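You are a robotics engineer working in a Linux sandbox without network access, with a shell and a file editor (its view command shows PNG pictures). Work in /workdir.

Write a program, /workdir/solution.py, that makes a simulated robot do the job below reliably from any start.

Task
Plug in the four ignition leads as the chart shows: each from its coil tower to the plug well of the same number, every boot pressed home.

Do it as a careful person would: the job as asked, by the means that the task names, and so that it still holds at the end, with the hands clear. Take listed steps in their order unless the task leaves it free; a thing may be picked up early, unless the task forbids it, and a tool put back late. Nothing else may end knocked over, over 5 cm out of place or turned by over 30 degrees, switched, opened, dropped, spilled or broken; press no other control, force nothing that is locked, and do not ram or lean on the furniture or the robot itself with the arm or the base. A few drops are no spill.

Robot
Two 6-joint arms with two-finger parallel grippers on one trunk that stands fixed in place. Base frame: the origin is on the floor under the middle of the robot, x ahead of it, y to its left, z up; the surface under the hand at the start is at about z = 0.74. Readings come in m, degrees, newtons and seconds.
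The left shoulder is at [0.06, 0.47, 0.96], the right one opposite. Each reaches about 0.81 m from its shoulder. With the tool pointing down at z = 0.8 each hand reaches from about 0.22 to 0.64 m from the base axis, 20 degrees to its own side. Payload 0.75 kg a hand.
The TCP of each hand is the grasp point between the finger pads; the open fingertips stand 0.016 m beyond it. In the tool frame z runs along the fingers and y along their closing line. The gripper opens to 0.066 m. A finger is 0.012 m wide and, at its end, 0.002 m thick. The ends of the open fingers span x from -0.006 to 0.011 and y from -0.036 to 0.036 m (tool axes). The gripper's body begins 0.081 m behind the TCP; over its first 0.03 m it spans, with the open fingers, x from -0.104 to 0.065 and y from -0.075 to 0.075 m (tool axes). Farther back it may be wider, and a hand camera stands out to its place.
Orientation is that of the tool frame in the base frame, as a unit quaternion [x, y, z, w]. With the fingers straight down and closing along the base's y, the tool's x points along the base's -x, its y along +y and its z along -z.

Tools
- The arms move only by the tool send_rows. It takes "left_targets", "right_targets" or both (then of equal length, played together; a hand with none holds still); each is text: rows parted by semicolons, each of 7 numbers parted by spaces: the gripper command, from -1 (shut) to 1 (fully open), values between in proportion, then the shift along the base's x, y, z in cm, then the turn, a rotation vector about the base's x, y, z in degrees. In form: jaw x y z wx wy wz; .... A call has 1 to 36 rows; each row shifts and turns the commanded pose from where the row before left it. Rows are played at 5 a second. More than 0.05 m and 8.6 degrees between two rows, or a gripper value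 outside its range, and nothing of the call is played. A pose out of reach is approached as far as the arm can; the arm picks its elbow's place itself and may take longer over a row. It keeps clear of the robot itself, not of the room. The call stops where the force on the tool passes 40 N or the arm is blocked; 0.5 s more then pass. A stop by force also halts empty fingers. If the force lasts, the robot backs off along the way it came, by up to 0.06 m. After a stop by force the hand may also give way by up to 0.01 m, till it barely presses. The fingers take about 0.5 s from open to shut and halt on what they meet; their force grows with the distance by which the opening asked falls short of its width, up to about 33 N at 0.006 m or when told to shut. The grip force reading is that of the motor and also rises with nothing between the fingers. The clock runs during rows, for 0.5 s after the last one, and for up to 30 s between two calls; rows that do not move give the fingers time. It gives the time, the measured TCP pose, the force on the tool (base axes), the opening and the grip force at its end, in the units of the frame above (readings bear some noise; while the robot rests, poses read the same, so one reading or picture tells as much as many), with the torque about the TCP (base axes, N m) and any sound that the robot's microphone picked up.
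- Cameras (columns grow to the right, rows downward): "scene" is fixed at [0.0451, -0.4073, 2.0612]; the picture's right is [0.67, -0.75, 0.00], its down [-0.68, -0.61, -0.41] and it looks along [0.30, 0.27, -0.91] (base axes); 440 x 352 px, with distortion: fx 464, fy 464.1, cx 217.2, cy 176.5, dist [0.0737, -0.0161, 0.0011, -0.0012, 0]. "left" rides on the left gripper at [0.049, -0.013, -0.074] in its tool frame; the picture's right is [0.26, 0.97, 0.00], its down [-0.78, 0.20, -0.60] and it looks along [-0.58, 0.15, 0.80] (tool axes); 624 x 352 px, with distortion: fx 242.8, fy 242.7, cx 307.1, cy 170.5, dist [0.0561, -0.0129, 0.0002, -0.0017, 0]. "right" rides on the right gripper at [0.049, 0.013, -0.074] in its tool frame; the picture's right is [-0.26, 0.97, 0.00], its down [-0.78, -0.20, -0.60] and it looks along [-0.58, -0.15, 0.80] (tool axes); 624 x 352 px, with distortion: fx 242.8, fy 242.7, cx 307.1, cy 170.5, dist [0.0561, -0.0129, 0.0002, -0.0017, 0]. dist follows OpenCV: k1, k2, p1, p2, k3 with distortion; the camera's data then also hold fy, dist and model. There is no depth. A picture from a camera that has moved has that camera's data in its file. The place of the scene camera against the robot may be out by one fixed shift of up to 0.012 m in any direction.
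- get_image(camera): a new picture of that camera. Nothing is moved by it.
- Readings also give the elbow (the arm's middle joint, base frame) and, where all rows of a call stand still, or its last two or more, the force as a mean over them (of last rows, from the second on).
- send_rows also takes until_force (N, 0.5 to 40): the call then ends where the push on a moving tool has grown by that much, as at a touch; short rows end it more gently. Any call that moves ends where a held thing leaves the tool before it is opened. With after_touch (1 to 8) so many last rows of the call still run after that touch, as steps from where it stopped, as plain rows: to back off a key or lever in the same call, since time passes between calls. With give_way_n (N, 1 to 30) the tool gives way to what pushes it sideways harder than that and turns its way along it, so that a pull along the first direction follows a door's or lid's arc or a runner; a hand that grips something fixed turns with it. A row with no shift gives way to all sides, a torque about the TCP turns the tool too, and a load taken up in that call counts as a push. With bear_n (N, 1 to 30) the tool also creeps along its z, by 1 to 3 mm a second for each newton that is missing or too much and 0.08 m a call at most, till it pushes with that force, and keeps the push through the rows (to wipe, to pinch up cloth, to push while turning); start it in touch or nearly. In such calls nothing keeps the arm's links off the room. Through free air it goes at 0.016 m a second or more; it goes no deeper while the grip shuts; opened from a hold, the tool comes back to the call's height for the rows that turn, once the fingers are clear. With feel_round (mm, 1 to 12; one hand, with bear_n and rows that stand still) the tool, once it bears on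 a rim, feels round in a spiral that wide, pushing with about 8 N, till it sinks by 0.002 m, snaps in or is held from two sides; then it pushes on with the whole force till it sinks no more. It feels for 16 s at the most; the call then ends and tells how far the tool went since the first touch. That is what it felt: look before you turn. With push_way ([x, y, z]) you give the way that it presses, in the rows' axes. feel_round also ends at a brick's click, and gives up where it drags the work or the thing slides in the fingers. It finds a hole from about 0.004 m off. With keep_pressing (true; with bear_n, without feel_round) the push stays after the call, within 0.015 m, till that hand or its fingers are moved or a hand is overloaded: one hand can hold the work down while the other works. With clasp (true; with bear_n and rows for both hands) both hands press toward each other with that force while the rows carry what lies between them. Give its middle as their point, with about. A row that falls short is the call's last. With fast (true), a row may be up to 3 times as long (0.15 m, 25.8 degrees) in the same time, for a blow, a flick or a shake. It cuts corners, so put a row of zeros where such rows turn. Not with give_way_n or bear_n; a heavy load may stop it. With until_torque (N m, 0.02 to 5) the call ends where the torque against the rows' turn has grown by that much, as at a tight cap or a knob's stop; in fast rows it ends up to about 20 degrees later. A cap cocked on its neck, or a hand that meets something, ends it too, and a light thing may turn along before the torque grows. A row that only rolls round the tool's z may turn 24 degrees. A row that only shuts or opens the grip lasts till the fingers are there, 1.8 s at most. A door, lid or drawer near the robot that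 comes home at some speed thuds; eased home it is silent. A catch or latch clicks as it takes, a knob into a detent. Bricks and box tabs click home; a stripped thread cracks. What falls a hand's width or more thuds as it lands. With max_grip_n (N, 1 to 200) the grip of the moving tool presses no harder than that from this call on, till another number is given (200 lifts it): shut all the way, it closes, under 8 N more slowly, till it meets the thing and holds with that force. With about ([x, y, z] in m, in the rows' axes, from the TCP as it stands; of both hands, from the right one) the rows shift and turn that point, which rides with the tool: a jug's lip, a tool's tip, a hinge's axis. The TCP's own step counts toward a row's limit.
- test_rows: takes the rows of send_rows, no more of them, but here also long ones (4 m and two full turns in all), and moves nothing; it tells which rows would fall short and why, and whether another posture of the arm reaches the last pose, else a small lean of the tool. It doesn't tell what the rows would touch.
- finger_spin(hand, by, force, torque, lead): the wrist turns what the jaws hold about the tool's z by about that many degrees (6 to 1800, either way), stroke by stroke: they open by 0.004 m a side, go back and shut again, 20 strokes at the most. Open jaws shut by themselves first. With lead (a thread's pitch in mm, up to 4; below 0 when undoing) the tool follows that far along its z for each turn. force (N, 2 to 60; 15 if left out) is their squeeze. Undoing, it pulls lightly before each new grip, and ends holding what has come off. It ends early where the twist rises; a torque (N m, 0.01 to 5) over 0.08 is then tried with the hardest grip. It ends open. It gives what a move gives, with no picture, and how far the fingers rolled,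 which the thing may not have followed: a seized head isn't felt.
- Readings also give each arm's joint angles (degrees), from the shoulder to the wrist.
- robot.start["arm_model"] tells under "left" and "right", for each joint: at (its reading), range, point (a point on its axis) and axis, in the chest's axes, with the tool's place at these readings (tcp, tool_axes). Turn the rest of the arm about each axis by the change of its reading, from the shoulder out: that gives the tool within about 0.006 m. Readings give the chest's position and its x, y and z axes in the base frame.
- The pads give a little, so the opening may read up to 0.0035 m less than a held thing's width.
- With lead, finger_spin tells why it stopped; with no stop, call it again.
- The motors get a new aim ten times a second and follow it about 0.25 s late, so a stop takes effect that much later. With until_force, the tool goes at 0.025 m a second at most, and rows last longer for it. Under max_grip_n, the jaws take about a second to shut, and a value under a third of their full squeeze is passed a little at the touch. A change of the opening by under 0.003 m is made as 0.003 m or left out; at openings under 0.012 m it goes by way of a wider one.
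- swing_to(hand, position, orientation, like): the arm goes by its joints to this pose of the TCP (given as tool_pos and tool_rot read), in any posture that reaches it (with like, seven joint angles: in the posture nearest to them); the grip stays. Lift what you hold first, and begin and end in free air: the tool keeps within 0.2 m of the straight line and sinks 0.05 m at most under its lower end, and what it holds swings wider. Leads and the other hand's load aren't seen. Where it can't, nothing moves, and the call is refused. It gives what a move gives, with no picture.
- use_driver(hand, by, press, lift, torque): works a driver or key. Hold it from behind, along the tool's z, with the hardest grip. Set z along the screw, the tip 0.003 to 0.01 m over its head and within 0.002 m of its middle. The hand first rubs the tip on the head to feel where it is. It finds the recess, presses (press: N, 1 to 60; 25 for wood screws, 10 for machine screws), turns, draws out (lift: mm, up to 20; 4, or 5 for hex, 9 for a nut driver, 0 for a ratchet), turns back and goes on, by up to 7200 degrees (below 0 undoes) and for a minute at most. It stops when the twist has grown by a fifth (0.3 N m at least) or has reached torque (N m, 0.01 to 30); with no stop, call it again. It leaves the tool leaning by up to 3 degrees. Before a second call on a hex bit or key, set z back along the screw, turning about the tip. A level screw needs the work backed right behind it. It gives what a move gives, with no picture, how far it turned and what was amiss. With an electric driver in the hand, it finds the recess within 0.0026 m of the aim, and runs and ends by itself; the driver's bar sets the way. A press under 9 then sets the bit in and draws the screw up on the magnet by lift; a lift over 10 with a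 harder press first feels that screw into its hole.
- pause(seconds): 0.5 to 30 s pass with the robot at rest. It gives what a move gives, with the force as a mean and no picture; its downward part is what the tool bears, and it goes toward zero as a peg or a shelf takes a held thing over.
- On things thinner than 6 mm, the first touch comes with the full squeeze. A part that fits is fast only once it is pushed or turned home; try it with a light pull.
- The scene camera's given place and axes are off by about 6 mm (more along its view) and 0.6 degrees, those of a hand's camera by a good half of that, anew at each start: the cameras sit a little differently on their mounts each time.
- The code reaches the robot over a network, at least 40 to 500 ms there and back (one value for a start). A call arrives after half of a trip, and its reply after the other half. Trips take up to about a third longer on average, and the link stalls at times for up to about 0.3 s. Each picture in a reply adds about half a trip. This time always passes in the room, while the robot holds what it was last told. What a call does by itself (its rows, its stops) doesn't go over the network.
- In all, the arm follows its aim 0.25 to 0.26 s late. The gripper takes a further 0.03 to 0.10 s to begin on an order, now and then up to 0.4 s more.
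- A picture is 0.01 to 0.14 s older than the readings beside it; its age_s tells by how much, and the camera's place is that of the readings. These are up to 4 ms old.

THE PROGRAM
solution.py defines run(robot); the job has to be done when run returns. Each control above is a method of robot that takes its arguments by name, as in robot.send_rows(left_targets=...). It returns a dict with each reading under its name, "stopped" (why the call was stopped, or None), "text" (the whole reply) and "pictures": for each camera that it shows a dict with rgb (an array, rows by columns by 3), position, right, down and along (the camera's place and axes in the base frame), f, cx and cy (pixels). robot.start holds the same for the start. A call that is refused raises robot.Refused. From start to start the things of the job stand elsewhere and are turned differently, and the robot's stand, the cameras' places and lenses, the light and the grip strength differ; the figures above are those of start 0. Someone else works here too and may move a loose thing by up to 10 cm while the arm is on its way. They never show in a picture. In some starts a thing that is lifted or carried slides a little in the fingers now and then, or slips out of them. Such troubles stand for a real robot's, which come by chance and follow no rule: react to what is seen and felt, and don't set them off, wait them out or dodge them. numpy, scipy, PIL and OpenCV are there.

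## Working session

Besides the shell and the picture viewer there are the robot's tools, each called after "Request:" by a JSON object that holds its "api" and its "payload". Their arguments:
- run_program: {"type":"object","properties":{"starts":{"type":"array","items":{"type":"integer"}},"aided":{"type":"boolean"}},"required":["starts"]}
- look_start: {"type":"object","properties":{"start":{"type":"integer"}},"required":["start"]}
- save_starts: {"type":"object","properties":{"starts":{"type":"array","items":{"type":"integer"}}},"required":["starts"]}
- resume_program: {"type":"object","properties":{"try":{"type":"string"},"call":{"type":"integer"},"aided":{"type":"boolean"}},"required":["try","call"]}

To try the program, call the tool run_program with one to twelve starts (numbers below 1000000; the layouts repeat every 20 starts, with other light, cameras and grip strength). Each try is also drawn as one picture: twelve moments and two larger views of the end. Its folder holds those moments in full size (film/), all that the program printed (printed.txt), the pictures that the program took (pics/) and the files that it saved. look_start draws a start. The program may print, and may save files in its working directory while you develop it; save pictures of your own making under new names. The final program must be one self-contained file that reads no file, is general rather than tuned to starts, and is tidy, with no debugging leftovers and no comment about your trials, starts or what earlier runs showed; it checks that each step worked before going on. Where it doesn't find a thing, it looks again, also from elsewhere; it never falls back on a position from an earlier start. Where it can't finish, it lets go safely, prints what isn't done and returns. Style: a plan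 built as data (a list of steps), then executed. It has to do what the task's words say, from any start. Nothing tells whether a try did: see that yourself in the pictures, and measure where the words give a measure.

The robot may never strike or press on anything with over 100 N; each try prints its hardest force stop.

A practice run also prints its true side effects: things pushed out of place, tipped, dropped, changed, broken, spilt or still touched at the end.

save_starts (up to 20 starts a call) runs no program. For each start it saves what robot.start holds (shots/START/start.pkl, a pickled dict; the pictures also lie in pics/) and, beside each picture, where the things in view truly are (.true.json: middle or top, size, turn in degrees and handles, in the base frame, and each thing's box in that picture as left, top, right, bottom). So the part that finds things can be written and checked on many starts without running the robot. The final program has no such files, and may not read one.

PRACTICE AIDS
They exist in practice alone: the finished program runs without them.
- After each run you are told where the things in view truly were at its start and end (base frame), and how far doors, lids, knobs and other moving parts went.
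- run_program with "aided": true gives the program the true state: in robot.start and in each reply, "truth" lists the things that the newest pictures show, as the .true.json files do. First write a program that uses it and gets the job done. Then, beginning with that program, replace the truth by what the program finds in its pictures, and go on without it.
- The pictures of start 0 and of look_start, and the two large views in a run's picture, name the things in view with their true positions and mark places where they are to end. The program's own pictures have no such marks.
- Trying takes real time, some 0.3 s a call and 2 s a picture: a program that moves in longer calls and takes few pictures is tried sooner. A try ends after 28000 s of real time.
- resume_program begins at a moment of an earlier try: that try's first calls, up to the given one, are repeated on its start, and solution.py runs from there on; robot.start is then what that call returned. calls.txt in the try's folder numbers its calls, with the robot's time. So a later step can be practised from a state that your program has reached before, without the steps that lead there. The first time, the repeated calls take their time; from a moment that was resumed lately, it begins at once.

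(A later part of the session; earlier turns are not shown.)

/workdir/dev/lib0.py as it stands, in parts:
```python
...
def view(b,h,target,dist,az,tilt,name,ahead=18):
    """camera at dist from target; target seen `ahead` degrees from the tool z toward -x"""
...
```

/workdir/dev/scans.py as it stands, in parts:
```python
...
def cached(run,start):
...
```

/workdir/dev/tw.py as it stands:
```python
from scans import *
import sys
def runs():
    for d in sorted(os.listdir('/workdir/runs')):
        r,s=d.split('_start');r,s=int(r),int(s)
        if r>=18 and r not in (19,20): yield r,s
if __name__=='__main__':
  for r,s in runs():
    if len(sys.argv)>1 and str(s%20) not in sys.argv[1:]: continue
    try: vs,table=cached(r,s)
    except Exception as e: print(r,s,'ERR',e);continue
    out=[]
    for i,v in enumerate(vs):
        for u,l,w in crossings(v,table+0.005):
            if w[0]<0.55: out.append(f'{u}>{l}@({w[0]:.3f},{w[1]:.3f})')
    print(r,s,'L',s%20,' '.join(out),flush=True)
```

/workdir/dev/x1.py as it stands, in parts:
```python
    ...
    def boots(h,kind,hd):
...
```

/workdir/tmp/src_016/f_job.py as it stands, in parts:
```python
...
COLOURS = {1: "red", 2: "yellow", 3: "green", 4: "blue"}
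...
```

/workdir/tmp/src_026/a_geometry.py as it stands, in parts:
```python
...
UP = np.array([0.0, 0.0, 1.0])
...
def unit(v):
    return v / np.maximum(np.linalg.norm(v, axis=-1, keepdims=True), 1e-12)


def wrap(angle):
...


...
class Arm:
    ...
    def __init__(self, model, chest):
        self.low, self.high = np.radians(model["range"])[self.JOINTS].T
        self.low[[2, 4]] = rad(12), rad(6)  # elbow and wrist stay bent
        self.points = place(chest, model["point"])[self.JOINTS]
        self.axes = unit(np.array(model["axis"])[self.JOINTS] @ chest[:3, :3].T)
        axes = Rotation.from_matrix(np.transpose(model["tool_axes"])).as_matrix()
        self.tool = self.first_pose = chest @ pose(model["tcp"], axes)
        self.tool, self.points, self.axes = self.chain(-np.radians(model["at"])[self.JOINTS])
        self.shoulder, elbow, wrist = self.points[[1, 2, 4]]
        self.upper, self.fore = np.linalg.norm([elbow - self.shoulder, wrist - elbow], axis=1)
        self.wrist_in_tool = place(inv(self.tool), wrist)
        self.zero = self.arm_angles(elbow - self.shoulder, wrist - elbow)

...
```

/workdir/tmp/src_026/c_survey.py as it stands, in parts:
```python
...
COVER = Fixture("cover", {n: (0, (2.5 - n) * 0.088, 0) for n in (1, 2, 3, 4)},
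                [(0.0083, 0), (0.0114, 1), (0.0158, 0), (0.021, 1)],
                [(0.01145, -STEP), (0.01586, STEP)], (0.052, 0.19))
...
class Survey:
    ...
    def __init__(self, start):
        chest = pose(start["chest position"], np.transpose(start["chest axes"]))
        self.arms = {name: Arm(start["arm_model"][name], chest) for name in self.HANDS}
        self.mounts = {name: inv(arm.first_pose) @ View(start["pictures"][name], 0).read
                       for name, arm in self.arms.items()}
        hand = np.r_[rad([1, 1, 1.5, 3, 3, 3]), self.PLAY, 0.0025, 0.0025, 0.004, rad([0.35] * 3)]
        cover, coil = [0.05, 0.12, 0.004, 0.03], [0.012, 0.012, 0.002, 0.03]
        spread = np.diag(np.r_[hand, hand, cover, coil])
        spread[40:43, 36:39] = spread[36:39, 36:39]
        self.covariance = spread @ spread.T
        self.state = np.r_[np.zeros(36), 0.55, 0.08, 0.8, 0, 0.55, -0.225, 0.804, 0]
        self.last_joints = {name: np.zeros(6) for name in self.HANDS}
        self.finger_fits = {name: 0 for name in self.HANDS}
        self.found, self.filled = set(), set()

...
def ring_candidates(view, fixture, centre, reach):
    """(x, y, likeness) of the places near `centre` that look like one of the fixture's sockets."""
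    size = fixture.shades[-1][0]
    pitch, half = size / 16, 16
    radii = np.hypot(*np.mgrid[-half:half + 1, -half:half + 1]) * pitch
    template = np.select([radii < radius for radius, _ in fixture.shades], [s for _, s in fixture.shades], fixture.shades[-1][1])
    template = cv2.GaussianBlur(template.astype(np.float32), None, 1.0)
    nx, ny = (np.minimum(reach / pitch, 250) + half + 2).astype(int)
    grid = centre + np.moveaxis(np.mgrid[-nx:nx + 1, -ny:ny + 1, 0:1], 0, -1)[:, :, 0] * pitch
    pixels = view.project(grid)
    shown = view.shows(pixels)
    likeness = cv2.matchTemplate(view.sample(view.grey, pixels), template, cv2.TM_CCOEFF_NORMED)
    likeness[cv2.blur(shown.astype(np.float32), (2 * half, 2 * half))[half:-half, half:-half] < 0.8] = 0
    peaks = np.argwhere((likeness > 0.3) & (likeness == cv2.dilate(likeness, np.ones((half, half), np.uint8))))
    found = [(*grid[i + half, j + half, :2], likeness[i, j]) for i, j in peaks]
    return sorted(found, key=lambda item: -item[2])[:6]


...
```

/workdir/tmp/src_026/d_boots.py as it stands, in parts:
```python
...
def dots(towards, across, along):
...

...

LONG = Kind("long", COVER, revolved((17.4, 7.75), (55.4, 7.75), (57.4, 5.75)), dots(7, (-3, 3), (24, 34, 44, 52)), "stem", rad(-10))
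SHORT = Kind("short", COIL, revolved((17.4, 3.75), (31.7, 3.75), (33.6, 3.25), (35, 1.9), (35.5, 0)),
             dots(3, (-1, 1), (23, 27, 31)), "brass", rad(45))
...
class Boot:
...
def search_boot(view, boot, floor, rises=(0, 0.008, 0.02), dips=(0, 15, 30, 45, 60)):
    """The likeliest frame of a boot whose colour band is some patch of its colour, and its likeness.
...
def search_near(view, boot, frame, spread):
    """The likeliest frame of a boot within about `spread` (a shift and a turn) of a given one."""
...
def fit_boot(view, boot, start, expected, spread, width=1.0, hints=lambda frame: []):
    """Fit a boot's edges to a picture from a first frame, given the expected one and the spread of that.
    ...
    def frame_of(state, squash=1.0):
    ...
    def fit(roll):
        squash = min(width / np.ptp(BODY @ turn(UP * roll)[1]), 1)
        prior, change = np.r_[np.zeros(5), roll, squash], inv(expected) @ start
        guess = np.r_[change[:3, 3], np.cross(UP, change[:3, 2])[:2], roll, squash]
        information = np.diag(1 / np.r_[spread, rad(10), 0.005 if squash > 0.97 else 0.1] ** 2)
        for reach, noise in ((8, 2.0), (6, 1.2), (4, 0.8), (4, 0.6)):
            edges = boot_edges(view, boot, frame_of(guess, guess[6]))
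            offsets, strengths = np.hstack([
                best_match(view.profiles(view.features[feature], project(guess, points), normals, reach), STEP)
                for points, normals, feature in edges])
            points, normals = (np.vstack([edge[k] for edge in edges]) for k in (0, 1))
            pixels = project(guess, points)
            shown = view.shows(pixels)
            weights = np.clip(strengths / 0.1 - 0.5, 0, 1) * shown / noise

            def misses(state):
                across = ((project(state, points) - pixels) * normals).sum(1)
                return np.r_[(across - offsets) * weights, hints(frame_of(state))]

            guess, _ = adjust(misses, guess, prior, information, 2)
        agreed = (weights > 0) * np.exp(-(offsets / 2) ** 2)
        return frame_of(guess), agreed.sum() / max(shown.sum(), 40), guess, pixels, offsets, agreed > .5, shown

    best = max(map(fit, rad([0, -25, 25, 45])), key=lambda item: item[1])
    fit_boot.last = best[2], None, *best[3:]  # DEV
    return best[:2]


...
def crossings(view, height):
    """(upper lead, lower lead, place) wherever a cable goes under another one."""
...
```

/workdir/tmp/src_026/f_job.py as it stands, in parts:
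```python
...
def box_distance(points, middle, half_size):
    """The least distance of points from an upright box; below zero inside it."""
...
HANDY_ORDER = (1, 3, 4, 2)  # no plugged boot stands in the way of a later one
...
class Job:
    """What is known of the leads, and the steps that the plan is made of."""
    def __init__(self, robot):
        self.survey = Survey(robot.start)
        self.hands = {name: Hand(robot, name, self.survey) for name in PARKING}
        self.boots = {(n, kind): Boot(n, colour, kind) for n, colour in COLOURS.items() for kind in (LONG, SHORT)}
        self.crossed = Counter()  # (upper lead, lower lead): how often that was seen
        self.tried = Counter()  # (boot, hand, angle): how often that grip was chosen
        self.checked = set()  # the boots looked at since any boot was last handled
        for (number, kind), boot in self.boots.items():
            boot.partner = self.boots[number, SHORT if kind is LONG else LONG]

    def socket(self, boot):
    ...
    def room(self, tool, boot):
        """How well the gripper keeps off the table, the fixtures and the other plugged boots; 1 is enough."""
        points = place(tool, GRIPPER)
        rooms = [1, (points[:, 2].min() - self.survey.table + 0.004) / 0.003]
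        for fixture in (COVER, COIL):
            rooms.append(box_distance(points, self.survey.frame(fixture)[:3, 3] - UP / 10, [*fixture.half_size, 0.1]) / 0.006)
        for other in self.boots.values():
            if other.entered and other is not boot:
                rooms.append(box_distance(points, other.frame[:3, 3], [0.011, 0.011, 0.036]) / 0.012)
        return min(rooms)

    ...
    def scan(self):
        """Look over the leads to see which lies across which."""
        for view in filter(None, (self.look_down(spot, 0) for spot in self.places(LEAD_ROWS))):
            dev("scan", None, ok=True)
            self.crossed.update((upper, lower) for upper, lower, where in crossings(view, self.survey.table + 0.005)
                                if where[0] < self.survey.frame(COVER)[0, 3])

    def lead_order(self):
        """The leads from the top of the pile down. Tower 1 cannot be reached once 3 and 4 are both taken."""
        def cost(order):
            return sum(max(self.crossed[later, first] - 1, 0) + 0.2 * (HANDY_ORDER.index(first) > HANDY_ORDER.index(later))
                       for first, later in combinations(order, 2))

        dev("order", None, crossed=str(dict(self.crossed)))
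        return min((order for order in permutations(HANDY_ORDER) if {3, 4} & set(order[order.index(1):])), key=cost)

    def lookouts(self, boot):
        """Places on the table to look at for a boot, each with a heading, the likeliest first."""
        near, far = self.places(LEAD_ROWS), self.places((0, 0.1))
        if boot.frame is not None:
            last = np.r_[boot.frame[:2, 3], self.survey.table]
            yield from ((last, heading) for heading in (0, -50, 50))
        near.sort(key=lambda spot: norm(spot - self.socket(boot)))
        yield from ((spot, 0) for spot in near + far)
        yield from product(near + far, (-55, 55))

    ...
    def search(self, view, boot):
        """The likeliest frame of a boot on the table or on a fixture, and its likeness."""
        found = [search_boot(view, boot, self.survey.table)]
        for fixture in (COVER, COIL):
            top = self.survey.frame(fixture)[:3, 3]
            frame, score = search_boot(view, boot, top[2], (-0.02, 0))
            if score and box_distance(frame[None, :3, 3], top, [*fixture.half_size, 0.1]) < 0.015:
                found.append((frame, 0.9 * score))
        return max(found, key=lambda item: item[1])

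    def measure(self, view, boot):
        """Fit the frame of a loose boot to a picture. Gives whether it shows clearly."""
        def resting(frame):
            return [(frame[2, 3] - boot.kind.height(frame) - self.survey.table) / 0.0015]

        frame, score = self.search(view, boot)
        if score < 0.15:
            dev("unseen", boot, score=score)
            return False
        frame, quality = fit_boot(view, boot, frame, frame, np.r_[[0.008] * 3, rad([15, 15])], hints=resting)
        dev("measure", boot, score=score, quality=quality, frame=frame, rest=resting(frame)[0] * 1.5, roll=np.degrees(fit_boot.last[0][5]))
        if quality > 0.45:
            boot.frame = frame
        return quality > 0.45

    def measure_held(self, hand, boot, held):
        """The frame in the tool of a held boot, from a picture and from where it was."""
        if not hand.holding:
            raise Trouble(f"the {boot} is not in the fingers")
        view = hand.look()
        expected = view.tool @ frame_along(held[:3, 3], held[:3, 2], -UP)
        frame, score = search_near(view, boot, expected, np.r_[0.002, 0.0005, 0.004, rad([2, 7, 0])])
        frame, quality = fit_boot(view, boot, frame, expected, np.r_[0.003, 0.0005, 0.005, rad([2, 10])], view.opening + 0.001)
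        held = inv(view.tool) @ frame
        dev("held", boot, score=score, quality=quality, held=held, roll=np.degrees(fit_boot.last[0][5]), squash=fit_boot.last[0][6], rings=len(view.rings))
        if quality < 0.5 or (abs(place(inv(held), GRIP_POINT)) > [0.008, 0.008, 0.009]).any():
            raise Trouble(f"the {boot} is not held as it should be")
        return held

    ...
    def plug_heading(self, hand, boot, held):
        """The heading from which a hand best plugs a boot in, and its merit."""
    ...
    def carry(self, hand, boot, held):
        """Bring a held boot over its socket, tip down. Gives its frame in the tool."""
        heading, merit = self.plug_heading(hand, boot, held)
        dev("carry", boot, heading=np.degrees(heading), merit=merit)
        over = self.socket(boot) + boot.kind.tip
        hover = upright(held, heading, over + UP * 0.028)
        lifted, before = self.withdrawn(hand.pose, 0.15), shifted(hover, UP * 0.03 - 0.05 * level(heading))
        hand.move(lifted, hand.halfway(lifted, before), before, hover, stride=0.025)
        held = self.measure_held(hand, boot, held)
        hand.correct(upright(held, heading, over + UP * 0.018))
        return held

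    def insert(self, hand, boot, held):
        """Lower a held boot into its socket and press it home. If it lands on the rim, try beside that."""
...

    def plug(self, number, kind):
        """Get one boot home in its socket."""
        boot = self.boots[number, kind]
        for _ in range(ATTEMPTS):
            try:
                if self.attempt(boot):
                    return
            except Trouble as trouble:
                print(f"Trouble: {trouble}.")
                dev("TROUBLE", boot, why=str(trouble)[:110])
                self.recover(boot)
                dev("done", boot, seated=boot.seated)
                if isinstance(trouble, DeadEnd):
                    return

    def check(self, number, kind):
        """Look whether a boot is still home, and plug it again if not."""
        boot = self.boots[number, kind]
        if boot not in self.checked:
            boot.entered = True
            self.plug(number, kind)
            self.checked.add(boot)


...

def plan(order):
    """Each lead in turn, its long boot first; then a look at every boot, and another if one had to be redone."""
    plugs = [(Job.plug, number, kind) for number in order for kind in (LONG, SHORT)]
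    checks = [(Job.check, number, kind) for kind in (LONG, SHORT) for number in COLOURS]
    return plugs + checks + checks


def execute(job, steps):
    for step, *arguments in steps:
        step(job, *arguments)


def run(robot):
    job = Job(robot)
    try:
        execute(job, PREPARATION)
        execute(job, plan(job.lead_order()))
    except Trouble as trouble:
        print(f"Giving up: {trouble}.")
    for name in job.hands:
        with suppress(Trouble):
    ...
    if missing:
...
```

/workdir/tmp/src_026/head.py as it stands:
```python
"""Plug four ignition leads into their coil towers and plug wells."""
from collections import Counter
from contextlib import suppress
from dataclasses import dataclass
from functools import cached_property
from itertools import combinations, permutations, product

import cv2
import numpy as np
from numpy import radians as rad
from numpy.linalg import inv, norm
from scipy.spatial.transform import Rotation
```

```bash
cd /workdir/dev && (timeout 570 python tw.py 0 1 2 3 4 5 6 7 8 9 > ../tmp/twa.txt 2>&1 & timeout 570 python tw.py 10 12 13 14 15 16 17 18 19 > ../tmp/twb.txt 2>&1; wait); cat ../tmp/twa.txt ../tmp/twb.txt | sort -k4,4n; python scans.py
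```

```text
23 1040 L 0 3>1@(0.457,0.115)
24 0 L 0 
25 0 L 0 
18 1 L 1 4>2@(0.325,-0.158) 4>2@(0.337,-0.164) 4>2@(0.326,-0.152) 4>2@(0.336,-0.160)
23 2141 L 1 4>2@(0.327,-0.151) 4>2@(0.337,-0.160)
26 121 L 1 4>2@(0.327,-0.158) 4>2@(0.337,-0.163) 4>2@(0.326,-0.152) 4>2@(0.336,-0.159)
23 3262 L 2 
25 2 L 2 
23 4383 L 3 
24 3 L 3 
23 5404 L 4 
25 4 L 4 
18 5 L 5 3>4@(0.394,0.126) 3>4@(0.386,0.138) 3>4@(0.393,0.114) 3>4@(0.389,0.093) 3>4@(0.394,0.114) 3>4@(0.387,0.138)
23 6525 L 5 3>4@(0.393,0.126) 3>4@(0.386,0.137) 3>4@(0.393,0.117) 3>4@(0.386,0.136) 3>4@(0.388,0.093) 3>4@(0.393,0.115) 3>4@(0.385,0.141)
26 125 L 5 3>4@(0.394,0.123) 3>4@(0.387,0.137) 3>4@(0.393,0.112) 3>4@(0.387,0.087) 3>4@(0.393,0.109) 3>4@(0.387,0.138)
23 7646 L 6 
24 6 L 6 4>1@(0.364,-0.115)
23 8767 L 7 
25 7 L 7 
21 8 L 8 
21 9 L 9 
25 9 L 9 
18 10 L 10 3>1@(0.447,-0.146) 3>1@(0.447,-0.139) 3>1@(0.457,-0.149) 3>1@(0.458,-0.156)
26 110 L 10 3>1@(0.446,-0.145) 3>1@(0.459,-0.158) 3>1@(0.446,-0.144) 3>1@(0.446,-0.140) 3>1@(0.456,-0.151)
26 230 L 10 3>1@(0.447,-0.145) 3>1@(0.447,-0.140) 3>1@(0.457,-0.151) 3>1@(0.446,-0.141) 3>1@(0.458,-0.158)
18 12 L 12 4>1@(0.379,-0.189)
21 12 L 12 
25 12 L 12 
18 13 L 13 4>1@(0.375,-0.235)
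21 13 L 13 4>1@(0.375,-0.234)
22 34 L 14 1>3@(0.399,0.161)
24 14 L 14 1>3@(0.398,0.160)
25 14 L 14 1>3@(0.398,0.161)
18 15 L 15 
22 35 L 15 
24 15 L 15 
22 36 L 16 
18 17 L 17 4>2@(0.269,-0.084) 4>2@(0.253,0.093) 4>2@(0.264,-0.113) 4>2@(0.269,-0.082) 4>2@(0.252,0.091) 4>2@(0.254,0.093)
26 117 L 17 4>2@(0.254,0.093) 4>2@(0.269,-0.080)
26 237 L 17 4>2@(0.264,0.005) 4>2@(0.254,0.092) 4>2@(0.271,-0.082) 4>2@(0.254,0.092) 4>2@(0.255,0.092)
22 38 L 18 
24 18 L 18 
22 39 L 19 
25 19 L 19 
26 119 L 19 
```

View /workdir/tmp/p.png

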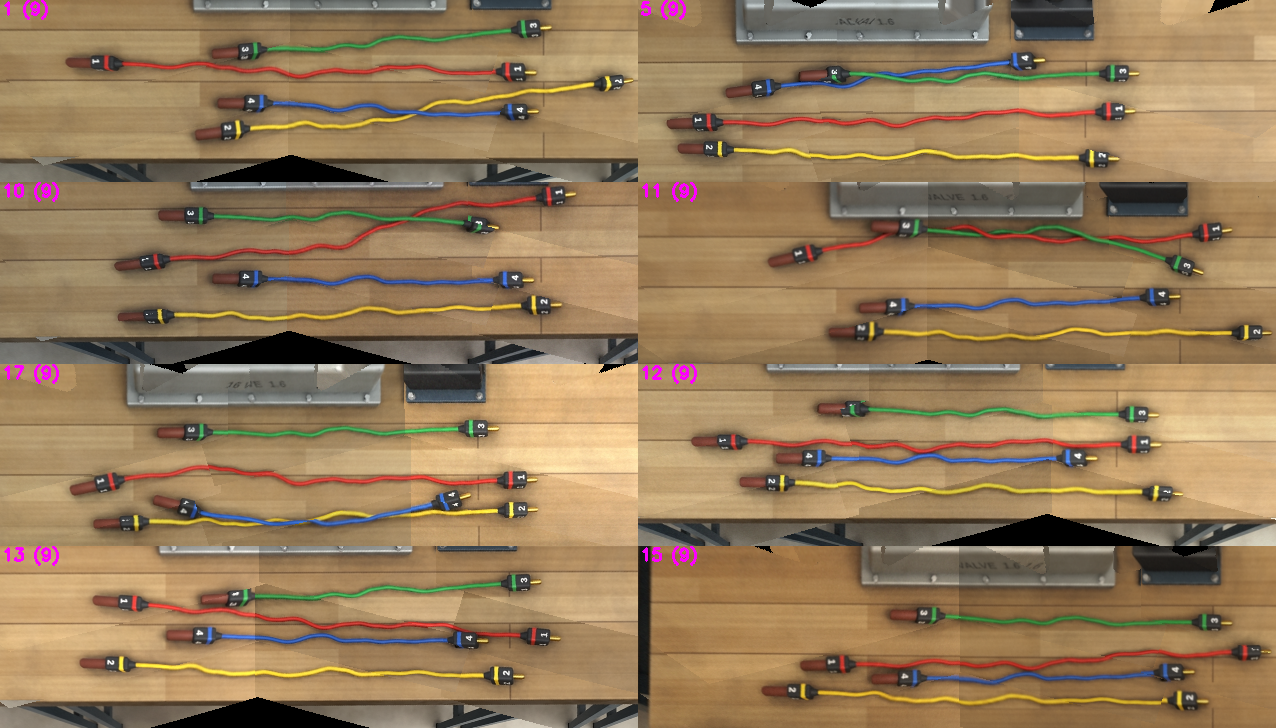

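```bash
cd /workdir && cat dev/ed.py && python - <<'EOF'
import sys; sys.path.insert(0,'dev')
s=open('src/f_job.py').read()
def sub(a,b):
    global s
    assert s.count(a)==1,(s.count(a),a)
    s=s.replace(a,b)
sub('''        self.crossed = Counter()  # (upper lead, lower lead): how often that was seen
''','''        self.crossed = []  # (y, upper lead, lower lead) for each time that a crossing was seen
''')
sub('''            self.crossed.update((upper, lower) for upper, lower, where in crossings(view, self.survey.table + 0.005)
                                if where[0] < self.survey.frame(COVER)[0, 3])
''','''            self.crossed += [(y, upper, lower) for upper, lower, (x, y, _) in crossings(view, self.survey.table + 0.005)
                             if x < self.survey.frame(COVER)[0, 3]]
''')
i=s.index('    def lead_order(self):');j=s.index('    def lookouts(self, boot):')
s=s[:i]+'''    def bundle(self, number):
        """A lead's boots in the order to plug them in, with those of a lead that is twisted round it.

        Twisted leads are taken end by end, the upper boot first. Where that one lies nearer to the
        robot, carrying it to its socket takes a turn out, so that end comes first.
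        """
        for other in COLOURS:
            seen = [pair for _, *pair in sorted(self.crossed) if set(pair) == {number, other}]
            if len(seen) > 2 and seen[0][::-1] in seen:
                shorts, longs = [self.boots[n, SHORT] for n in seen[0]], [self.boots[n, LONG] for n in seen[-1]]
                upper_x, lower_x = (np.nan if boot.frame is None else boot.frame[0, 3] for boot in shorts)
                return longs + shorts if upper_x > lower_x else shorts + longs
        return [self.boots[number, LONG], self.boots[number, SHORT]]

    def boot_order(self):
        """The boots from the top of the pile down. Tower 1 cannot be reached once 3 and 4 are both taken."""
        over = Counter((upper, lower) for _, upper, lower in self.crossed)

        def cost(leads):
            return sum(max(over[later, first] - 1, 0) + 0.2 * (HANDY_ORDER.index(first) > HANDY_ORDER.index(later))
                       for first, later in combinations(leads, 2))

        def possible(order):
            towers = [boot.number for boot in order if boot.kind is SHORT]
            return {3, 4} & set(towers[towers.index(1):])

        dev("order", None, crossed=str(dict(over)))
        return next(filter(possible, (list(dict.fromkeys(boot for number in leads for boot in self.bundle(number)))
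                                      for leads in sorted(permutations(HANDY_ORDER), key=cost))))

'''+s[j:]
sub('''    def plug(self, number, kind):
        """Get one boot home in its socket."""
        boot = self.boots[number, kind]
''','''    def plug(self, boot):
        """Get one boot home in its socket."""
''')
sub('''    def check(self, number, kind):
        """Look whether a boot is still home, and plug it again if not."""
        boot = self.boots[number, kind]
''','''    def check(self, boot):
        """Look whether a boot is still home, and plug it again if not."""
''')
sub('''            self.plug(number, kind)
''','''            self.plug(boot)
''')
i=s.index('def plan(order):');j=s.index('def execute(')
s=s[:i]+'''def plan(boots):
    """Each boot in turn; then a look at them all, and another if one had to be redone."""
    plugs = [(Job.plug, boot) for boot in boots]
    checks = [(Job.check, boot) for boot in sorted(boots, key=lambda boot: (boot.kind is SHORT, boot.number))]
    return plugs + checks + checks


'''+s[j:]
sub('plan(job.lead_order())','plan(job.boot_order())')
open('src/f_job.py','w').write(s)
EOF
cat > dev/t10.py <<'EOF'
from tw import *
def dev(*a,**k): pass
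import core; core.dev=dev
for r,s in runs():
    vs,table=cached(r,s)
    job=Job.__new__(Job);job.boots={(n,kind):Boot(n,c,kind) for n,c in COLOURS.items() for kind in (LONG,SHORT)}
    for (number, kind), boot in job.boots.items(): boot.partner = job.boots[number, SHORT if kind is LONG else LONG]
    job.crossed=[]
    for v in vs:
        job.crossed+=[(y,u,l) for u,l,(x,y,_) in crossings(v,table+.005) if x<.55]
        if s%20==11:
            for boot in job.boots.values():
                frame,score=search_boot(v,boot,table,[0],[0]); boot.frame=frame if score>.4 else boot.frame
    o=' '.join(f'{b.number}{b.kind.name[0].upper()}' for b in job.boot_order())
    if o!='1L 1S 3L 3S 4L 4S 2L 2S' or s%20 in (1,5,10,11,17): print(r,s,s%20,o,[None if job.boots[n,SHORT].frame is None else round(job.boots[n,SHORT].frame[0,3],3) for n in (3,1)],flush=True)
EOF
cd dev && python t10.py
```

```text
def sub(f,a,b):
    f='/workdir/src/'+f;s=open(f).read(); assert a in s,(f,a); open(f,'w').write(s.replace(a,b))
def between(f,a,b,new):
    f='/workdir/src/'+f;s=open(f).read();i=s.index(a);j=s.index(b,i) if b else len(s);open(f,'w').write(s[:i]+new+s[j:])
18 1 1 1L 1S 3L 3S 4L 4S 2L 2S [None, None]
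18 10 10 3L 3S 1L 1S 4L 4S 2L 2S [None, None]
18 11 11 3S 1S 3L 1L 4L 4S 2L 2S [np.float64(0.373), np.float64(0.424)]
18 17 17 1L 1S 3L 3S 4L 4S 2L 2S [None, None]
18 5 5 1L 1S 3L 3S 4L 4S 2L 2S [None, None]
21 11 11 3S 1S 3L 1L 4L 4S 2L 2S [np.float64(0.373), np.float64(0.425)]
23 2141 1 1L 1S 3L 3S 4L 4S 2L 2S [None, None]
23 6525 5 1L 1S 3L 3S 4L 4S 2L 2S [None, None]
26 110 10 3L 3S 1L 1S 4L 4S 2L 2S [None, None]
26 111 11 3S 1S 3L 1L 4L 4S 2L 2S [np.float64(0.378), None]
26 117 17 1L 1S 3L 3S 4L 4S 2L 2S [None, None]
26 121 1 1L 1S 3L 3S 4L 4S 2L 2S [None, None]
26 125 5 1L 1S 3L 3S 4L 4S 2L 2S [None, None]
26 230 10 3L 3S 1L 1S 4L 4S 2L 2S [None, None]
26 231 11 3S 1S 3L 1L 4L 4S 2L 2S [np.float64(0.372), np.float64(0.422)]
26 237 17 1L 1S 3L 3S 4L 4S 2L 2S [None, None]
26 351 11 3S 1S 3L 1L 4L 4S 2L 2S [np.float64(0.373), np.float64(0.426)]
27 111 11 3S 1S 3L 1L 4L 4S 2L 2S [np.float64(0.378), None]
27 231 11 3S 1S 3L 1L 4L 4S 2L 2S [np.float64(0.372), np.float64(0.423)]
27 351 11 3S 1S 3L 1L 4L 4S 2L 2S [np.float64(0.373), np.float64(0.426)]
```

```bash
cd /workdir && python - <<'EOF'
import sys; sys.path.insert(0,'dev')
from ed import sub
sub('d_boots.py','''        return frame_of(guess), agreed.sum() / max(shown.sum(), 40), guess, pixels, offsets, agreed > .5, shown

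    best = max(map(fit, rad([0, -25, 25, 45])), key=lambda item: item[1])
    fit_boot.last = best[2], None, *best[3:]  # DEV
    return best[:2]
''','''        return frame_of(guess), agreed.sum() / max(shown.sum(), 40)

    return max(map(fit, rad([0, -25, 25, 45])), key=lambda item: item[1])
''')
sub('f_job.py',', rest=resting(frame)[0] * 1.5, roll=np.degrees(fit_boot.last[0][5]))',', rest=resting(frame)[0] * 1.5)')
sub('f_job.py','''        frame, score = search_near(view''','''        frame, _ = search_near(view''')
sub('f_job.py','''dev("held", boot, score=score, quality=quality, held=held, roll=np.degrees(fit_boot.last[0][5]), squash=fit_boot.last[0][6], rings=len(view.rings))''','''dev("held", boot, quality=quality, held=held, rings=len(view.rings))''')
sub('f_job.py','''        heading, merit = self.plug_heading(hand, boot, held)
        dev("carry", boot, heading=np.degrees(heading), merit=merit)''','''        heading, _ = self.plug_heading(hand, boot, held)
        dev("carry", boot, heading=np.degrees(heading), merit=_)''')
EOF
grep -n "wrap(" src/*.py; cat > final.sh <<'EOF'
#!/bin/bash
cd /workdir
cat src/head.py src/[a-z]_*.py | grep -v '^ *dev(' > solution.py
python -c "import ast;ast.parse(open('solution.py').read())" && wc -l solution.py
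EOF
chmod +x final.sh; ./final.sh; python - <<'EOF'
import ast,re,collections
s=open('/workdir/solution.py').read();t=ast.parse(s)
names=collections.Counter(re.findall(r'[A-Za-z_][A-Za-z_0-9]*',re.sub(r'#.*','',re.sub(r'""".*?"""','',s,flags=re.S))))
for n in ast.walk(t):
    if isinstance(n,(ast.FunctionDef,ast.ClassDef)) and names[n.name]<2: print('unused def',n.name)
    if isinstance(n,ast.alias) and names[(n.asname or n.name)]<2: print('unused import',n.name)
    if isinstance(n,ast.FunctionDef):
        st={x.id for x in ast.walk(n) if isinstance(x,ast.Name) and isinstance(x.ctx,ast.Store)};ld={x.id for x in ast.walk(n) if isinstance(x,ast.Name) and isinstance(x.ctx,ast.Load)}
        ar={a.arg for a in n.args.args}
        u=(st|ar)-ld-{'_','self'}
        if u: print(n.name,'unused',u)
for n in t.body:
    if isinstance(n,ast.Assign):
        for x in n.targets:
            if names[x.id]<2: print('unused const',x.id)
attrs=collections.Counter((x.attr,type(x.ctx).__name__) for x in ast.walk(t) if isinstance(x,ast.Attribute))
print([a for a,c in attrs if c=='Store' and (a,'Load') not in attrs])
print(max(map(len,s.splitlines())),[i+1 for i,l in enumerate(s.splitlines()) if len(l)>125])
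EOF
grep -n "fit_boot.last\|roll=" dev/brief.py dev/pics.py dev/stops.py; cat dev/brief.py
```

```text
src/a_geometry.py:11:def wrap(angle):
1359 solution.py
unused def wrap
unused def run
unused def __str__
[]
132 [442, 520, 956, 1097]
import sys,re,glob,pickle,numpy as np
def brief(dd,full):
    log=pickle.load(open(dd+'/log.pkl','rb'));n=0;out=[];cur='';pr=[];key=None;bad=False;rows=[];checks=[]
    def flush():
        nonlocal pr,cur
        if pr:
            m=max(p[1] for p in pr);cur+=f" P{len(pr)}({pr[-1][0]:.0f}mm {m:.0f}N{'!' if pr[-1][2] else ''})";pr=[]
    for k,a,r in log:
        if r and 'n' in r: n=r['n']
        if k!='dev': continue
        w=a['what'];b=a['boot'] and f"{a['boot'][0]}{a['boot'][2][0].upper()}"
        if w=='press': pr.append((a['miss'][2]*1000,a['force'][2],a['snapped']));continue
        flush()
        if w=='gap' and not cur: checks.append(f"{b}:{a['gap']*1000:.1f}"+('' if a['quality']>.7 and a['score']>.5 else f"(q{a['quality']:.2f} s{a['score']:.2f})"));continue
        if w in('calibrated','scan'): continue
        if w=='order':
            checks.append(a['crossed'].replace(' ',''));continue
        if w=='sight':
            if not a['rings']: checks.append('NOSIGHT')
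            continue
        if not cur: cur=f'{n:3d} {b}'
        if w=='find': cur+=f" f{a['score']:.1f}"
        elif w=='grasp': cur+=f" {a['hand'][0].upper()}{a['angle']:.0f}"+(f"r{a['roll']:.0f}" if abs(a['roll'])>1 else '')+(f"(m{a['merit']:.1f})" if a['merit']<.6 else '')
        elif w=='measure': cur+=f" q{a['quality']:.2f}"+(f"/dip{-np.degrees(np.arcsin(a['frame'][2,2])):.0f}" if abs(a['frame'][2,2])>.15 else '')+(f"/rest{a['rest']:.1f}" if abs(a['rest'])>1.5 else '')
        elif w=='gripped': cur+=f" w{a['width']*1000:.0f}"+(f" miss{(a['miss']*1000).round().astype(int)}" if abs(a['miss']).max()>.0025 else '')
        elif w=='held': cur+=(f" h{a['quality']:.2f}" if a['quality']<.75 else '')+(f" H{(a['held'][:3,3]*1000).round().astype(int)}" if abs(a['held'][:3,3]-[.0025,0,.0075]).max()>.004 else '')
        elif w=='carry': cur+=f" hd{a['heading']:.0f}"+(f"(m{a['merit']:.1f})" if a['merit']<.6 else '')
        elif w=='shove': cur+=f" SHOVE{'!' if a['snapped'] else ''}"
        elif w=='gap': cur+=f" g{a['gap']*1000:.1f}"+('' if a['quality']>.7 else f"(q{a['quality']:.2f})")
        elif w=='TROUBLE': cur+=f" **@{n} {a['why'][:70]}**"
        elif w=='done': rows.append(cur+('' if a['seated'] else ' NOT'));cur=''
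        else: cur+=' '+w.upper()
    rows.append(cur)
    print('==',dd.split('/')[-1],'checks',' '.join(checks))
    for r in rows:
        if r and (full or re.search(r'\*\*|NOT|SHOVE|P.*P| h0| H\[|3\dN|f0\.[01]|\(m|miss|q0\.[0-5]|[A-Z]{4}',r)): print(r)
    t=open(dd+'/dev.txt').read()
    if 'Traceback' in t: print(t[-500:])
full='-a' in sys.argv
for d in [a for a in sys.argv[1:] if a[0]!='-']:
    d,_,only=d.partition(':')
    for dd in sorted(glob.glob(f'/workdir/runs/{int(d):03d}_start{only or "*"}'),key=lambda s:int(s.split('start')[-1])): brief(dd,full)
```

```bash
cd /workdir && python - <<'EOF'
import sys; sys.path.insert(0,'dev')
from ed import sub
sub('a_geometry.py','''def wrap(angle):
    return (angle + np.pi) % (2 * np.pi) - np.pi


''','')
s=open('src/a_geometry.py').read().replace('np.linalg.norm','norm').replace('np.radians','rad');open('src/a_geometry.py','w').write(s)
sub('c_survey.py','''        self.state = np.r_[np.zeros(36), 0.55, 0.08, 0.8, 0, 0.55, -0.225, 0.804, 0]
''','''        self.state = np.r_[np.zeros(36), 0.55, 0.08, 0.8, 0, 0.55, -0.225, 0.804, 0]  # only where the search begins
''')
sub('c_survey.py','''    template = np.select([radii < radius for radius, _ in fixture.shades], [s for _, s in fixture.shades], fixture.shades[-1][1])
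''','''    limits, shades = zip(*fixture.shades)
    template = np.select([radii < limit for limit in limits], shades, shades[-1])
''')
sub('d_boots.py','''dots(7, (-3, 3), (24, 34, 44, 52)), "stem", rad(-10))''','''
            dots(7, (-3, 3), (24, 34, 44, 52)), "stem", rad(-10))''')
sub('d_boots.py','(57.4, 5.75)), \n','(57.4, 5.75)),\n')
sub('f_job.py','''            rooms.append(box_distance(points, self.survey.frame(fixture)[:3, 3] - UP / 10, [*fixture.half_size, 0.1]) / 0.006)
''','''            top = self.survey.frame(fixture)[:3, 3]
            rooms.append(box_distance(points, top - UP * 0.1, [*fixture.half_size, 0.1]) / 0.006)
''')
sub('f_job.py','''        frame, quality = fit_boot(view, boot, frame, expected, np.r_[0.003, 0.0005, 0.005, rad([2, 10])], view.opening + 0.001)
''','''        spread = np.r_[0.003, 0.0005, 0.005, rad([2, 10])]
        frame, quality = fit_boot(view, boot, frame, expected, spread, view.opening + 0.001)
''')
EOF
./build.sh dev/rec.py; grep -c wrap solution.py
```

```text
1415 solution.py
0
```

Request:
{"api": "run_program", "payload": {"starts": [5011,6211,7001,7005,7010,7017,7012,7013,7014,7016]}}

```text
start 5011: the program ran to its end; ended at 577 s after 449 calls; force stops 0; side effects: none; picture: runs/028_start5011/film.png
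truly, at the start (base frame, m): red ignition lead middle [0.417, -0.078, 0.745]; red long boot middle [0.384, 0.258, 0.75], turned -82.0 degrees; red short boot middle [0.423, -0.406, 0.75], turned -78.0 degrees; yellow ignition lead middle [0.263, -0.159, 0.744]; yellow long boot middle [0.263, 0.162, 0.75], turned -86.0 degrees; yellow short boot middle [0.264, -0.468, 0.75], turned -137.0 degrees; green ignition lead middle [0.417, -0.141, 0.747]; green long boot middle [0.427, 0.098, 0.757], turned 4.0 degrees; green short boot middle [0.37, -0.363, 0.751], turned -118.0 degrees; blue ignition lead middle [0.312, -0.111, 0.745]; blue long boot middle [0.303, 0.115, 0.75], turned -91.0 degrees; blue short boot middle [0.319, -0.325, 0.75], turned 86.0 degrees
truly, at the end (base frame, m): red ignition lead middle [0.521, -0.065, 0.962]; red long boot middle [0.515, 0.135, 0.805], turned -100.0 degrees; red short boot middle [0.539, -0.275, 0.821], turned -85.0 degrees; yellow ignition lead middle [0.513, -0.15, 0.952]; yellow long boot middle [0.515, 0.047, 0.805], turned -9.0 degrees; yellow short boot middle [0.491, -0.333, 0.821], turned 135.0 degrees; green ignition lead middle [0.527, -0.153, 0.927]; green long boot middle [0.515, -0.041, 0.805], turned -2.0 degrees; green short boot middle [0.491, -0.275, 0.821], turned -130.0 degrees; blue ignition lead middle [0.533, -0.233, 0.926]; blue long boot middle [0.515, -0.129, 0.805], turned -10.0 degrees; blue short boot middle [0.539, -0.333, 0.821], turned 135.0 degrees

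start 6211: the program ran to its end; ended at 614 s after 416 calls; force stops 0; side effects: none; picture: runs/028_start6211/film.png
truly, at the start (base frame, m): red ignition lead middle [0.417, -0.078, 0.745]; red long boot middle [0.384, 0.258, 0.75], turned -82.0 degrees; red short boot middle [0.423, -0.406, 0.75], turned -78.0 degrees; yellow ignition lead middle [0.263, -0.159, 0.744]; yellow long boot middle [0.263, 0.162, 0.75], turned -86.0 degrees; yellow short boot middle [0.264, -0.468, 0.75], turned -137.0 degrees; green ignition lead middle [0.417, -0.141, 0.747]; green long boot middle [0.427, 0.098, 0.757], turned 4.0 degrees; green short boot middle [0.37, -0.363, 0.751], turned -118.0 degrees; blue ignition lead middle [0.312, -0.111, 0.745]; blue long boot middle [0.303, 0.115, 0.75], turned -91.0 degrees; blue short boot middle [0.319, -0.325, 0.75], turned 86.0 degrees; lead chart middle [0.754, -0.18, 0.873], turned -79.0 degrees
truly, at the end (base frame, m): red ignition lead middle [0.521, -0.065, 0.962]; red long boot middle [0.515, 0.135, 0.805], turned -100.0 degrees; red short boot middle [0.539, -0.275, 0.821], turned -84.0 degrees; yellow ignition lead middle [0.512, -0.15, 0.952]; yellow long boot middle [0.515, 0.047, 0.805], turned -10.0 degrees; yellow short boot middle [0.491, -0.333, 0.821], turned 135.0 degrees; green ignition lead middle [0.527, -0.153, 0.927]; green long boot middle [0.515, -0.041, 0.805], turned -1.0 degrees; green short boot middle [0.491, -0.275, 0.821], turned -130.0 degrees; blue ignition lead middle [0.534, -0.232, 0.927]; blue long boot middle [0.515, -0.129, 0.805], turned -10.0 degrees; blue short boot middle [0.539, -0.333, 0.821], turned 135.0 degrees

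start 7001: the program ran to its end; ended at 596 s after 435 calls; force stops 0; side effects: none; picture: runs/028_start7001/film.png
truly, at the start (base frame, m): red ignition lead middle [0.406, 0.016, 0.744]; red long boot middle [0.413, 0.357, 0.75], turned -93.0 degrees; red short boot middle [0.398, -0.313, 0.75], turned 94.0 degrees; yellow ignition lead middle [0.341, -0.159, 0.744]; yellow long boot middle [0.303, 0.159, 0.75], turned -81.0 degrees; yellow short boot middle [0.383, -0.465, 0.75], turned -94.0 degrees; green ignition lead middle [0.45, -0.108, 0.745]; green long boot middle [0.431, 0.132, 0.75], turned -86.0 degrees; green short boot middle [0.468, -0.337, 0.75], turned -95.0 degrees; blue ignition lead middle [0.34, -0.102, 0.747]; blue long boot middle [0.349, 0.123, 0.75], turned -82.0 degrees; blue short boot middle [0.336, -0.317, 0.75], turned -88.0 degrees
truly, at the end (base frame, m): red ignition lead middle [0.597, -0.07, 0.958]; red long boot middle [0.565, 0.135, 0.805], turned -9.0 degrees; red short boot middle [0.589, -0.275, 0.821], turned -135.0 degrees; yellow ignition lead middle [0.572, -0.151, 0.951]; yellow long boot middle [0.565, 0.047, 0.805], turned -9.0 degrees; yellow short boot middle [0.541, -0.333, 0.822], turned 135.0 degrees; green ignition lead middle [0.566, -0.158, 0.931]; green long boot middle [0.565, -0.041, 0.805], turned -30.0 degrees; green short boot middle [0.541, -0.275, 0.821], turned -135.0 degrees; blue ignition lead middle [0.576, -0.233, 0.926]; blue long boot middle [0.565, -0.129, 0.805], turned -10.0 degrees; blue short boot middle [0.589, -0.333, 0.821], turned 135.0 degrees

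start 7005: the program ran to its end; ended at 624 s after 479 calls; force stops 0; side effects: none; picture: runs/028_start7005/film.png
truly, at the start (base frame, m): red ignition lead middle [0.327, 0.076, 0.744]; red long boot middle [0.319, 0.417, 0.75], turned -90.0 degrees; red short boot middle [0.334, -0.253, 0.75], turned 88.0 degrees; yellow ignition lead middle [0.268, 0.08, 0.744]; yellow long boot middle [0.278, 0.401, 0.75], turned -88.0 degrees; yellow short boot middle [0.259, -0.23, 0.75], turned -138.0 degrees; green ignition lead middle [0.394, -0.028, 0.745]; green long boot middle [0.395, 0.212, 0.751], turned -86.0 degrees; green short boot middle [0.396, -0.258, 0.75], turned -69.0 degrees; blue ignition lead middle [0.396, 0.103, 0.745]; blue long boot middle [0.372, 0.327, 0.75], turned -175.0 degrees; blue short boot middle [0.415, -0.11, 0.75], turned 88.0 degrees
truly, at the end (base frame, m): red ignition lead middle [0.54, 0.074, 0.959]; red long boot middle [0.515, 0.285, 0.806], turned 0.0 degrees; red short boot middle [0.539, -0.124, 0.821], turned 150.0 degrees; yellow ignition lead middle [0.463, 0.008, 0.932]; yellow long boot middle [0.515, 0.197, 0.805], turned -10.0 degrees; yellow short boot middle [0.491, -0.183, 0.821], turned 145.0 degrees; green ignition lead middle [0.518, -0.014, 0.929]; green long boot middle [0.515, 0.109, 0.805], turned -9.0 degrees; green short boot middle [0.491, -0.125, 0.821], turned 107.0 degrees; blue ignition lead middle [0.526, -0.079, 0.928]; blue long boot middle [0.515, 0.021, 0.805], turned -9.0 degrees; blue short boot middle [0.539, -0.183, 0.821], turned -125.0 degrees

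start 7010: the program ran to its end; ended at 587 s after 440 calls; force stops 2, the hardest at 40 N; side effects: none; picture: runs/028_start7010/film.png
truly, at the start (base frame, m): red ignition lead middle [0.429, -0.057, 0.744]; red long boot middle [0.381, 0.279, 0.75], turned -85.0 degrees; red short boot middle [0.481, -0.38, 0.75], turned -81.0 degrees; yellow ignition lead middle [0.3, -0.047, 0.744]; yellow long boot middle [0.295, 0.274, 0.75], turned -85.0 degrees; yellow short boot middle [0.306, -0.357, 0.75], turned -136.0 degrees; green ignition lead middle [0.451, -0.03, 0.747]; green long boot middle [0.455, 0.211, 0.75], turned -100.0 degrees; green short boot middle [0.436, -0.259, 0.751], turned -97.0 degrees; blue ignition lead middle [0.351, -0.099, 0.745]; blue long boot middle [0.353, 0.127, 0.75], turned -94.0 degrees; blue short boot middle [0.347, -0.313, 0.75], turned 83.0 degrees
truly, at the end (base frame, m): red ignition lead middle [0.597, -0.073, 0.957]; red long boot middle [0.565, 0.135, 0.805], turned -10.0 degrees; red short boot middle [0.589, -0.275, 0.821], turned -180.0 degrees; yellow ignition lead middle [0.576, -0.151, 0.949]; yellow long boot middle [0.565, 0.047, 0.805], turned -9.0 degrees; yellow short boot middle [0.541, -0.333, 0.821], turned 136.0 degrees; green ignition lead middle [0.568, -0.159, 0.931]; green short boot middle [0.541, -0.275, 0.821], turned -136.0 degrees; blue ignition lead middle [0.578, -0.232, 0.927]; blue long boot middle [0.565, -0.129, 0.805], turned -11.0 degrees; blue short boot middle [0.589, -0.333, 0.822], turned 135.0 degrees
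Trouble: the left arm fell short: stopped in row 2 (left hand): the force on the tool passed its limit at 40 N (the readings are from after the stop); the commanded pose is now the measured one.

start 7017: the program ran to its end; ended at 605 s after 413 calls; force stops 1, the hardest at 41 N; side effects: none; picture: runs/028_start7017/film.png
truly, at the start (base frame, m): red ignition lead middle [0.333, 0.012, 0.744]; red long boot middle [0.319, 0.35, 0.75], turned -84.0 degrees; red short boot middle [0.325, -0.317, 0.75], turned -99.0 degrees; yellow ignition lead middle [0.268, -0.008, 0.744]; yellow long boot middle [0.258, 0.313, 0.75], turned -83.0 degrees; yellow short boot middle [0.278, -0.318, 0.75], turned -112.0 degrees; green ignition lead middle [0.405, -0.028, 0.745]; green long boot middle [0.403, 0.213, 0.75], turned -90.0 degrees; green short boot middle [0.407, -0.257, 0.75], turned -99.0 degrees; blue ignition lead middle [0.265, -0.003, 0.751]; blue long boot middle [0.284, 0.221, 0.753], turned -15.0 degrees; blue short boot middle [0.292, -0.214, 0.754], turned -164.0 degrees; lead chart middle [0.726, 0.104, 0.873], turned -85.0 degrees
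truly, at the end (base frame, m): red ignition lead middle [0.542, 0.021, 0.958]; red long boot middle [0.515, 0.235, 0.805], turned -5.0 degrees; red short boot middle [0.539, -0.174, 0.821], turned 145.0 degrees; yellow ignition lead middle [0.513, -0.067, 0.934]; yellow long boot middle [0.515, 0.147, 0.805], turned -10.0 degrees; yellow short boot middle [0.491, -0.233, 0.821], turned 140.0 degrees; green ignition lead middle [0.519, -0.061, 0.929]; green long boot middle [0.515, 0.059, 0.805], turned -9.0 degrees; green short boot middle [0.491, -0.175, 0.821], turned 140.0 degrees; blue ignition lead middle [0.526, -0.128, 0.926]; blue long boot middle [0.515, -0.029, 0.805], turned 77.0 degrees; blue short boot middle [0.539, -0.233, 0.821], turned 49.0 degrees

start 7012: the program ran to its end; ended at 518 s after 406 calls; force stops 0; side effects: none; picture: runs/028_start7012/film.png
truly, at the start (base frame, m): red ignition lead middle [0.382, 0.035, 0.744]; red long boot middle [0.384, 0.377, 0.75], turned -92.0 degrees; red short boot middle [0.379, -0.294, 0.75], turned 87.0 degrees; yellow ignition lead middle [0.31, -0.019, 0.744]; yellow long boot middle [0.319, 0.302, 0.75], turned -87.0 degrees; yellow short boot middle [0.302, -0.328, 0.75], turned -138.0 degrees; green ignition lead middle [0.432, -0.06, 0.745]; green long boot middle [0.436, 0.181, 0.75], turned -92.0 degrees; green short boot middle [0.428, -0.29, 0.75], turned -101.0 degrees; blue ignition lead middle [0.357, 0.02, 0.745]; blue long boot middle [0.357, 0.246, 0.75], turned -93.0 degrees; blue short boot middle [0.357, -0.194, 0.75], turned 83.0 degrees
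truly, at the end (base frame, m): red ignition lead middle [0.593, 0.023, 0.957]; red long boot middle [0.565, 0.235, 0.805], turned -4.0 degrees; red short boot middle [0.589, -0.174, 0.821], turned 140.0 degrees; yellow ignition lead middle [0.562, -0.051, 0.952]; yellow long boot middle [0.565, 0.147, 0.805], turned -10.0 degrees; yellow short boot middle [0.542, -0.233, 0.821], turned 140.0 degrees; green ignition lead middle [0.568, -0.064, 0.929]; green long boot middle [0.565, 0.059, 0.805], turned -9.0 degrees; green short boot middle [0.541, -0.175, 0.821], turned 101.0 degrees; blue ignition lead middle [0.577, -0.131, 0.927]; blue long boot middle [0.565, -0.029, 0.805], turned -29.0 degrees; blue short boot middle [0.589, -0.232, 0.821], turned 140.0 degrees

start 7013: the program ran to its end; ended at 573 s after 485 calls; force stops 1, the hardest at 42 N; side effects: none; picture: runs/028_start7013/film.png
truly, at the start (base frame, m): red ignition lead middle [0.39, -0.026, 0.744]; red long boot middle [0.419, 0.314, 0.75], turned -96.0 degrees; red short boot middle [0.361, -0.354, 0.75], turned -4.0 degrees; yellow ignition lead middle [0.309, 0.013, 0.744]; yellow long boot middle [0.321, 0.334, 0.75], turned -88.0 degrees; yellow short boot middle [0.298, -0.296, 0.75], turned -139.0 degrees; green ignition lead middle [0.437, -0.095, 0.745]; green long boot middle [0.425, 0.146, 0.75], turned -88.0 degrees; green short boot middle [0.448, -0.324, 0.75], turned -97.0 degrees; blue ignition lead middle [0.361, -0.027, 0.745]; blue long boot middle [0.365, 0.199, 0.75], turned -94.0 degrees; blue short boot middle [0.356, -0.241, 0.75], turned 153.0 degrees
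truly, at the end (base frame, m): red ignition lead middle [0.586, -0.026, 0.958]; red long boot middle [0.565, 0.185, 0.805], turned -5.0 degrees; red short boot middle [0.589, -0.225, 0.822], turned 80.0 degrees; yellow ignition lead middle [0.575, -0.1, 0.949]; yellow long boot middle [0.565, 0.097, 0.805], turned -11.0 degrees; yellow short boot middle [0.541, -0.283, 0.821], turned 135.0 degrees; green ignition lead middle [0.559, -0.108, 0.932]; green long boot middle [0.565, 0.009, 0.805], turned -20.0 degrees; green short boot middle [0.541, -0.225, 0.821], turned -131.0 degrees; blue ignition lead middle [0.586, -0.18, 0.928]; blue long boot middle [0.565, -0.079, 0.806], turned -44.0 degrees; blue short boot middle [0.589, -0.283, 0.821], turned -135.0 degrees

start 7014: the program ran to its end; ended at 530 s after 424 calls; force stops 0; side effects: none; picture: runs/028_start7014/film.png
truly, at the start (base frame, m): red ignition lead middle [0.379, -0.04, 0.744]; red long boot middle [0.398, 0.3, 0.75], turned -94.0 degrees; red short boot middle [0.36, -0.369, 0.75], turned -103.0 degrees; yellow ignition lead middle [0.285, -0.055, 0.744]; yellow long boot middle [0.263, 0.265, 0.75], turned -81.0 degrees; yellow short boot middle [0.299, -0.364, 0.75], turned 90.0 degrees; green ignition lead middle [0.406, -0.054, 0.745]; green long boot middle [0.409, 0.187, 0.75], turned -91.0 degrees; green short boot middle [0.403, -0.284, 0.75], turned 112.0 degrees; blue ignition lead middle [0.312, -0.022, 0.745]; blue long boot middle [0.32, 0.203, 0.75], turned -98.0 degrees; blue short boot middle [0.321, -0.237, 0.75], turned 99.0 degrees
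truly, at the end (base frame, m): red ignition lead middle [0.539, -0.026, 0.957]; red long boot middle [0.515, 0.185, 0.805], turned -5.0 degrees; red short boot middle [0.539, -0.225, 0.821], turned 140.0 degrees; yellow ignition lead middle [0.516, -0.101, 0.951]; yellow long boot middle [0.515, 0.097, 0.805], turned -9.0 degrees; yellow short boot middle [0.491, -0.283, 0.821], turned 134.0 degrees; green ignition lead middle [0.518, -0.108, 0.93]; green long boot middle [0.515, 0.009, 0.805], turned -10.0 degrees; green short boot middle [0.491, -0.225, 0.821], turned -130.0 degrees; blue ignition lead middle [0.528, -0.181, 0.927]; blue long boot middle [0.515, -0.079, 0.805], turned -29.0 degrees; blue short boot middle [0.539, -0.283, 0.821], turned 136.0 degrees

start 7016: the program ran to its end; ended at 698 s after 426 calls; force stops 0; side effects: none; picture: runs/028_start7016/film.png
truly, at the start (base frame, m): red ignition lead middle [0.364, 0.031, 0.744]; red long boot middle [0.38, 0.372, 0.75], turned -94.0 degrees; red short boot middle [0.348, -0.298, 0.75], turned 88.0 degrees; yellow ignition lead middle [0.286, 0.06, 0.744]; yellow long boot middle [0.309, 0.38, 0.75], turned -90.0 degrees; yellow short boot middle [0.264, -0.249, 0.75], turned 120.0 degrees; green ignition lead middle [0.396, -0.067, 0.745]; green long boot middle [0.402, 0.174, 0.75], turned -92.0 degrees; green short boot middle [0.39, -0.296, 0.75], turned -102.0 degrees; blue ignition lead middle [0.307, -0.03, 0.745]; blue long boot middle [0.309, 0.196, 0.75], turned -96.0 degrees; blue short boot middle [0.307, -0.245, 0.75], turned 91.0 degrees
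truly, at the end (base frame, m): red ignition lead middle [0.552, -0.02, 0.957]; red long boot middle [0.515, 0.185, 0.805], turned -6.0 degrees; red short boot middle [0.539, -0.225, 0.821], turned -137.0 degrees; yellow ignition lead middle [0.536, -0.099, 0.947]; yellow long boot middle [0.515, 0.097, 0.805], turned -11.0 degrees; yellow short boot middle [0.491, -0.283, 0.821], turned -136.0 degrees; green ignition lead middle [0.516, -0.108, 0.931]; green long boot middle [0.515, 0.009, 0.805], turned -11.0 degrees; green short boot middle [0.491, -0.225, 0.821], turned -137.0 degrees; blue ignition lead middle [0.525, -0.18, 0.927]; blue long boot middle [0.515, -0.079, 0.805], turned -25.0 degrees; blue short boot middle [0.539, -0.283, 0.821], turned 134.0 degrees
```

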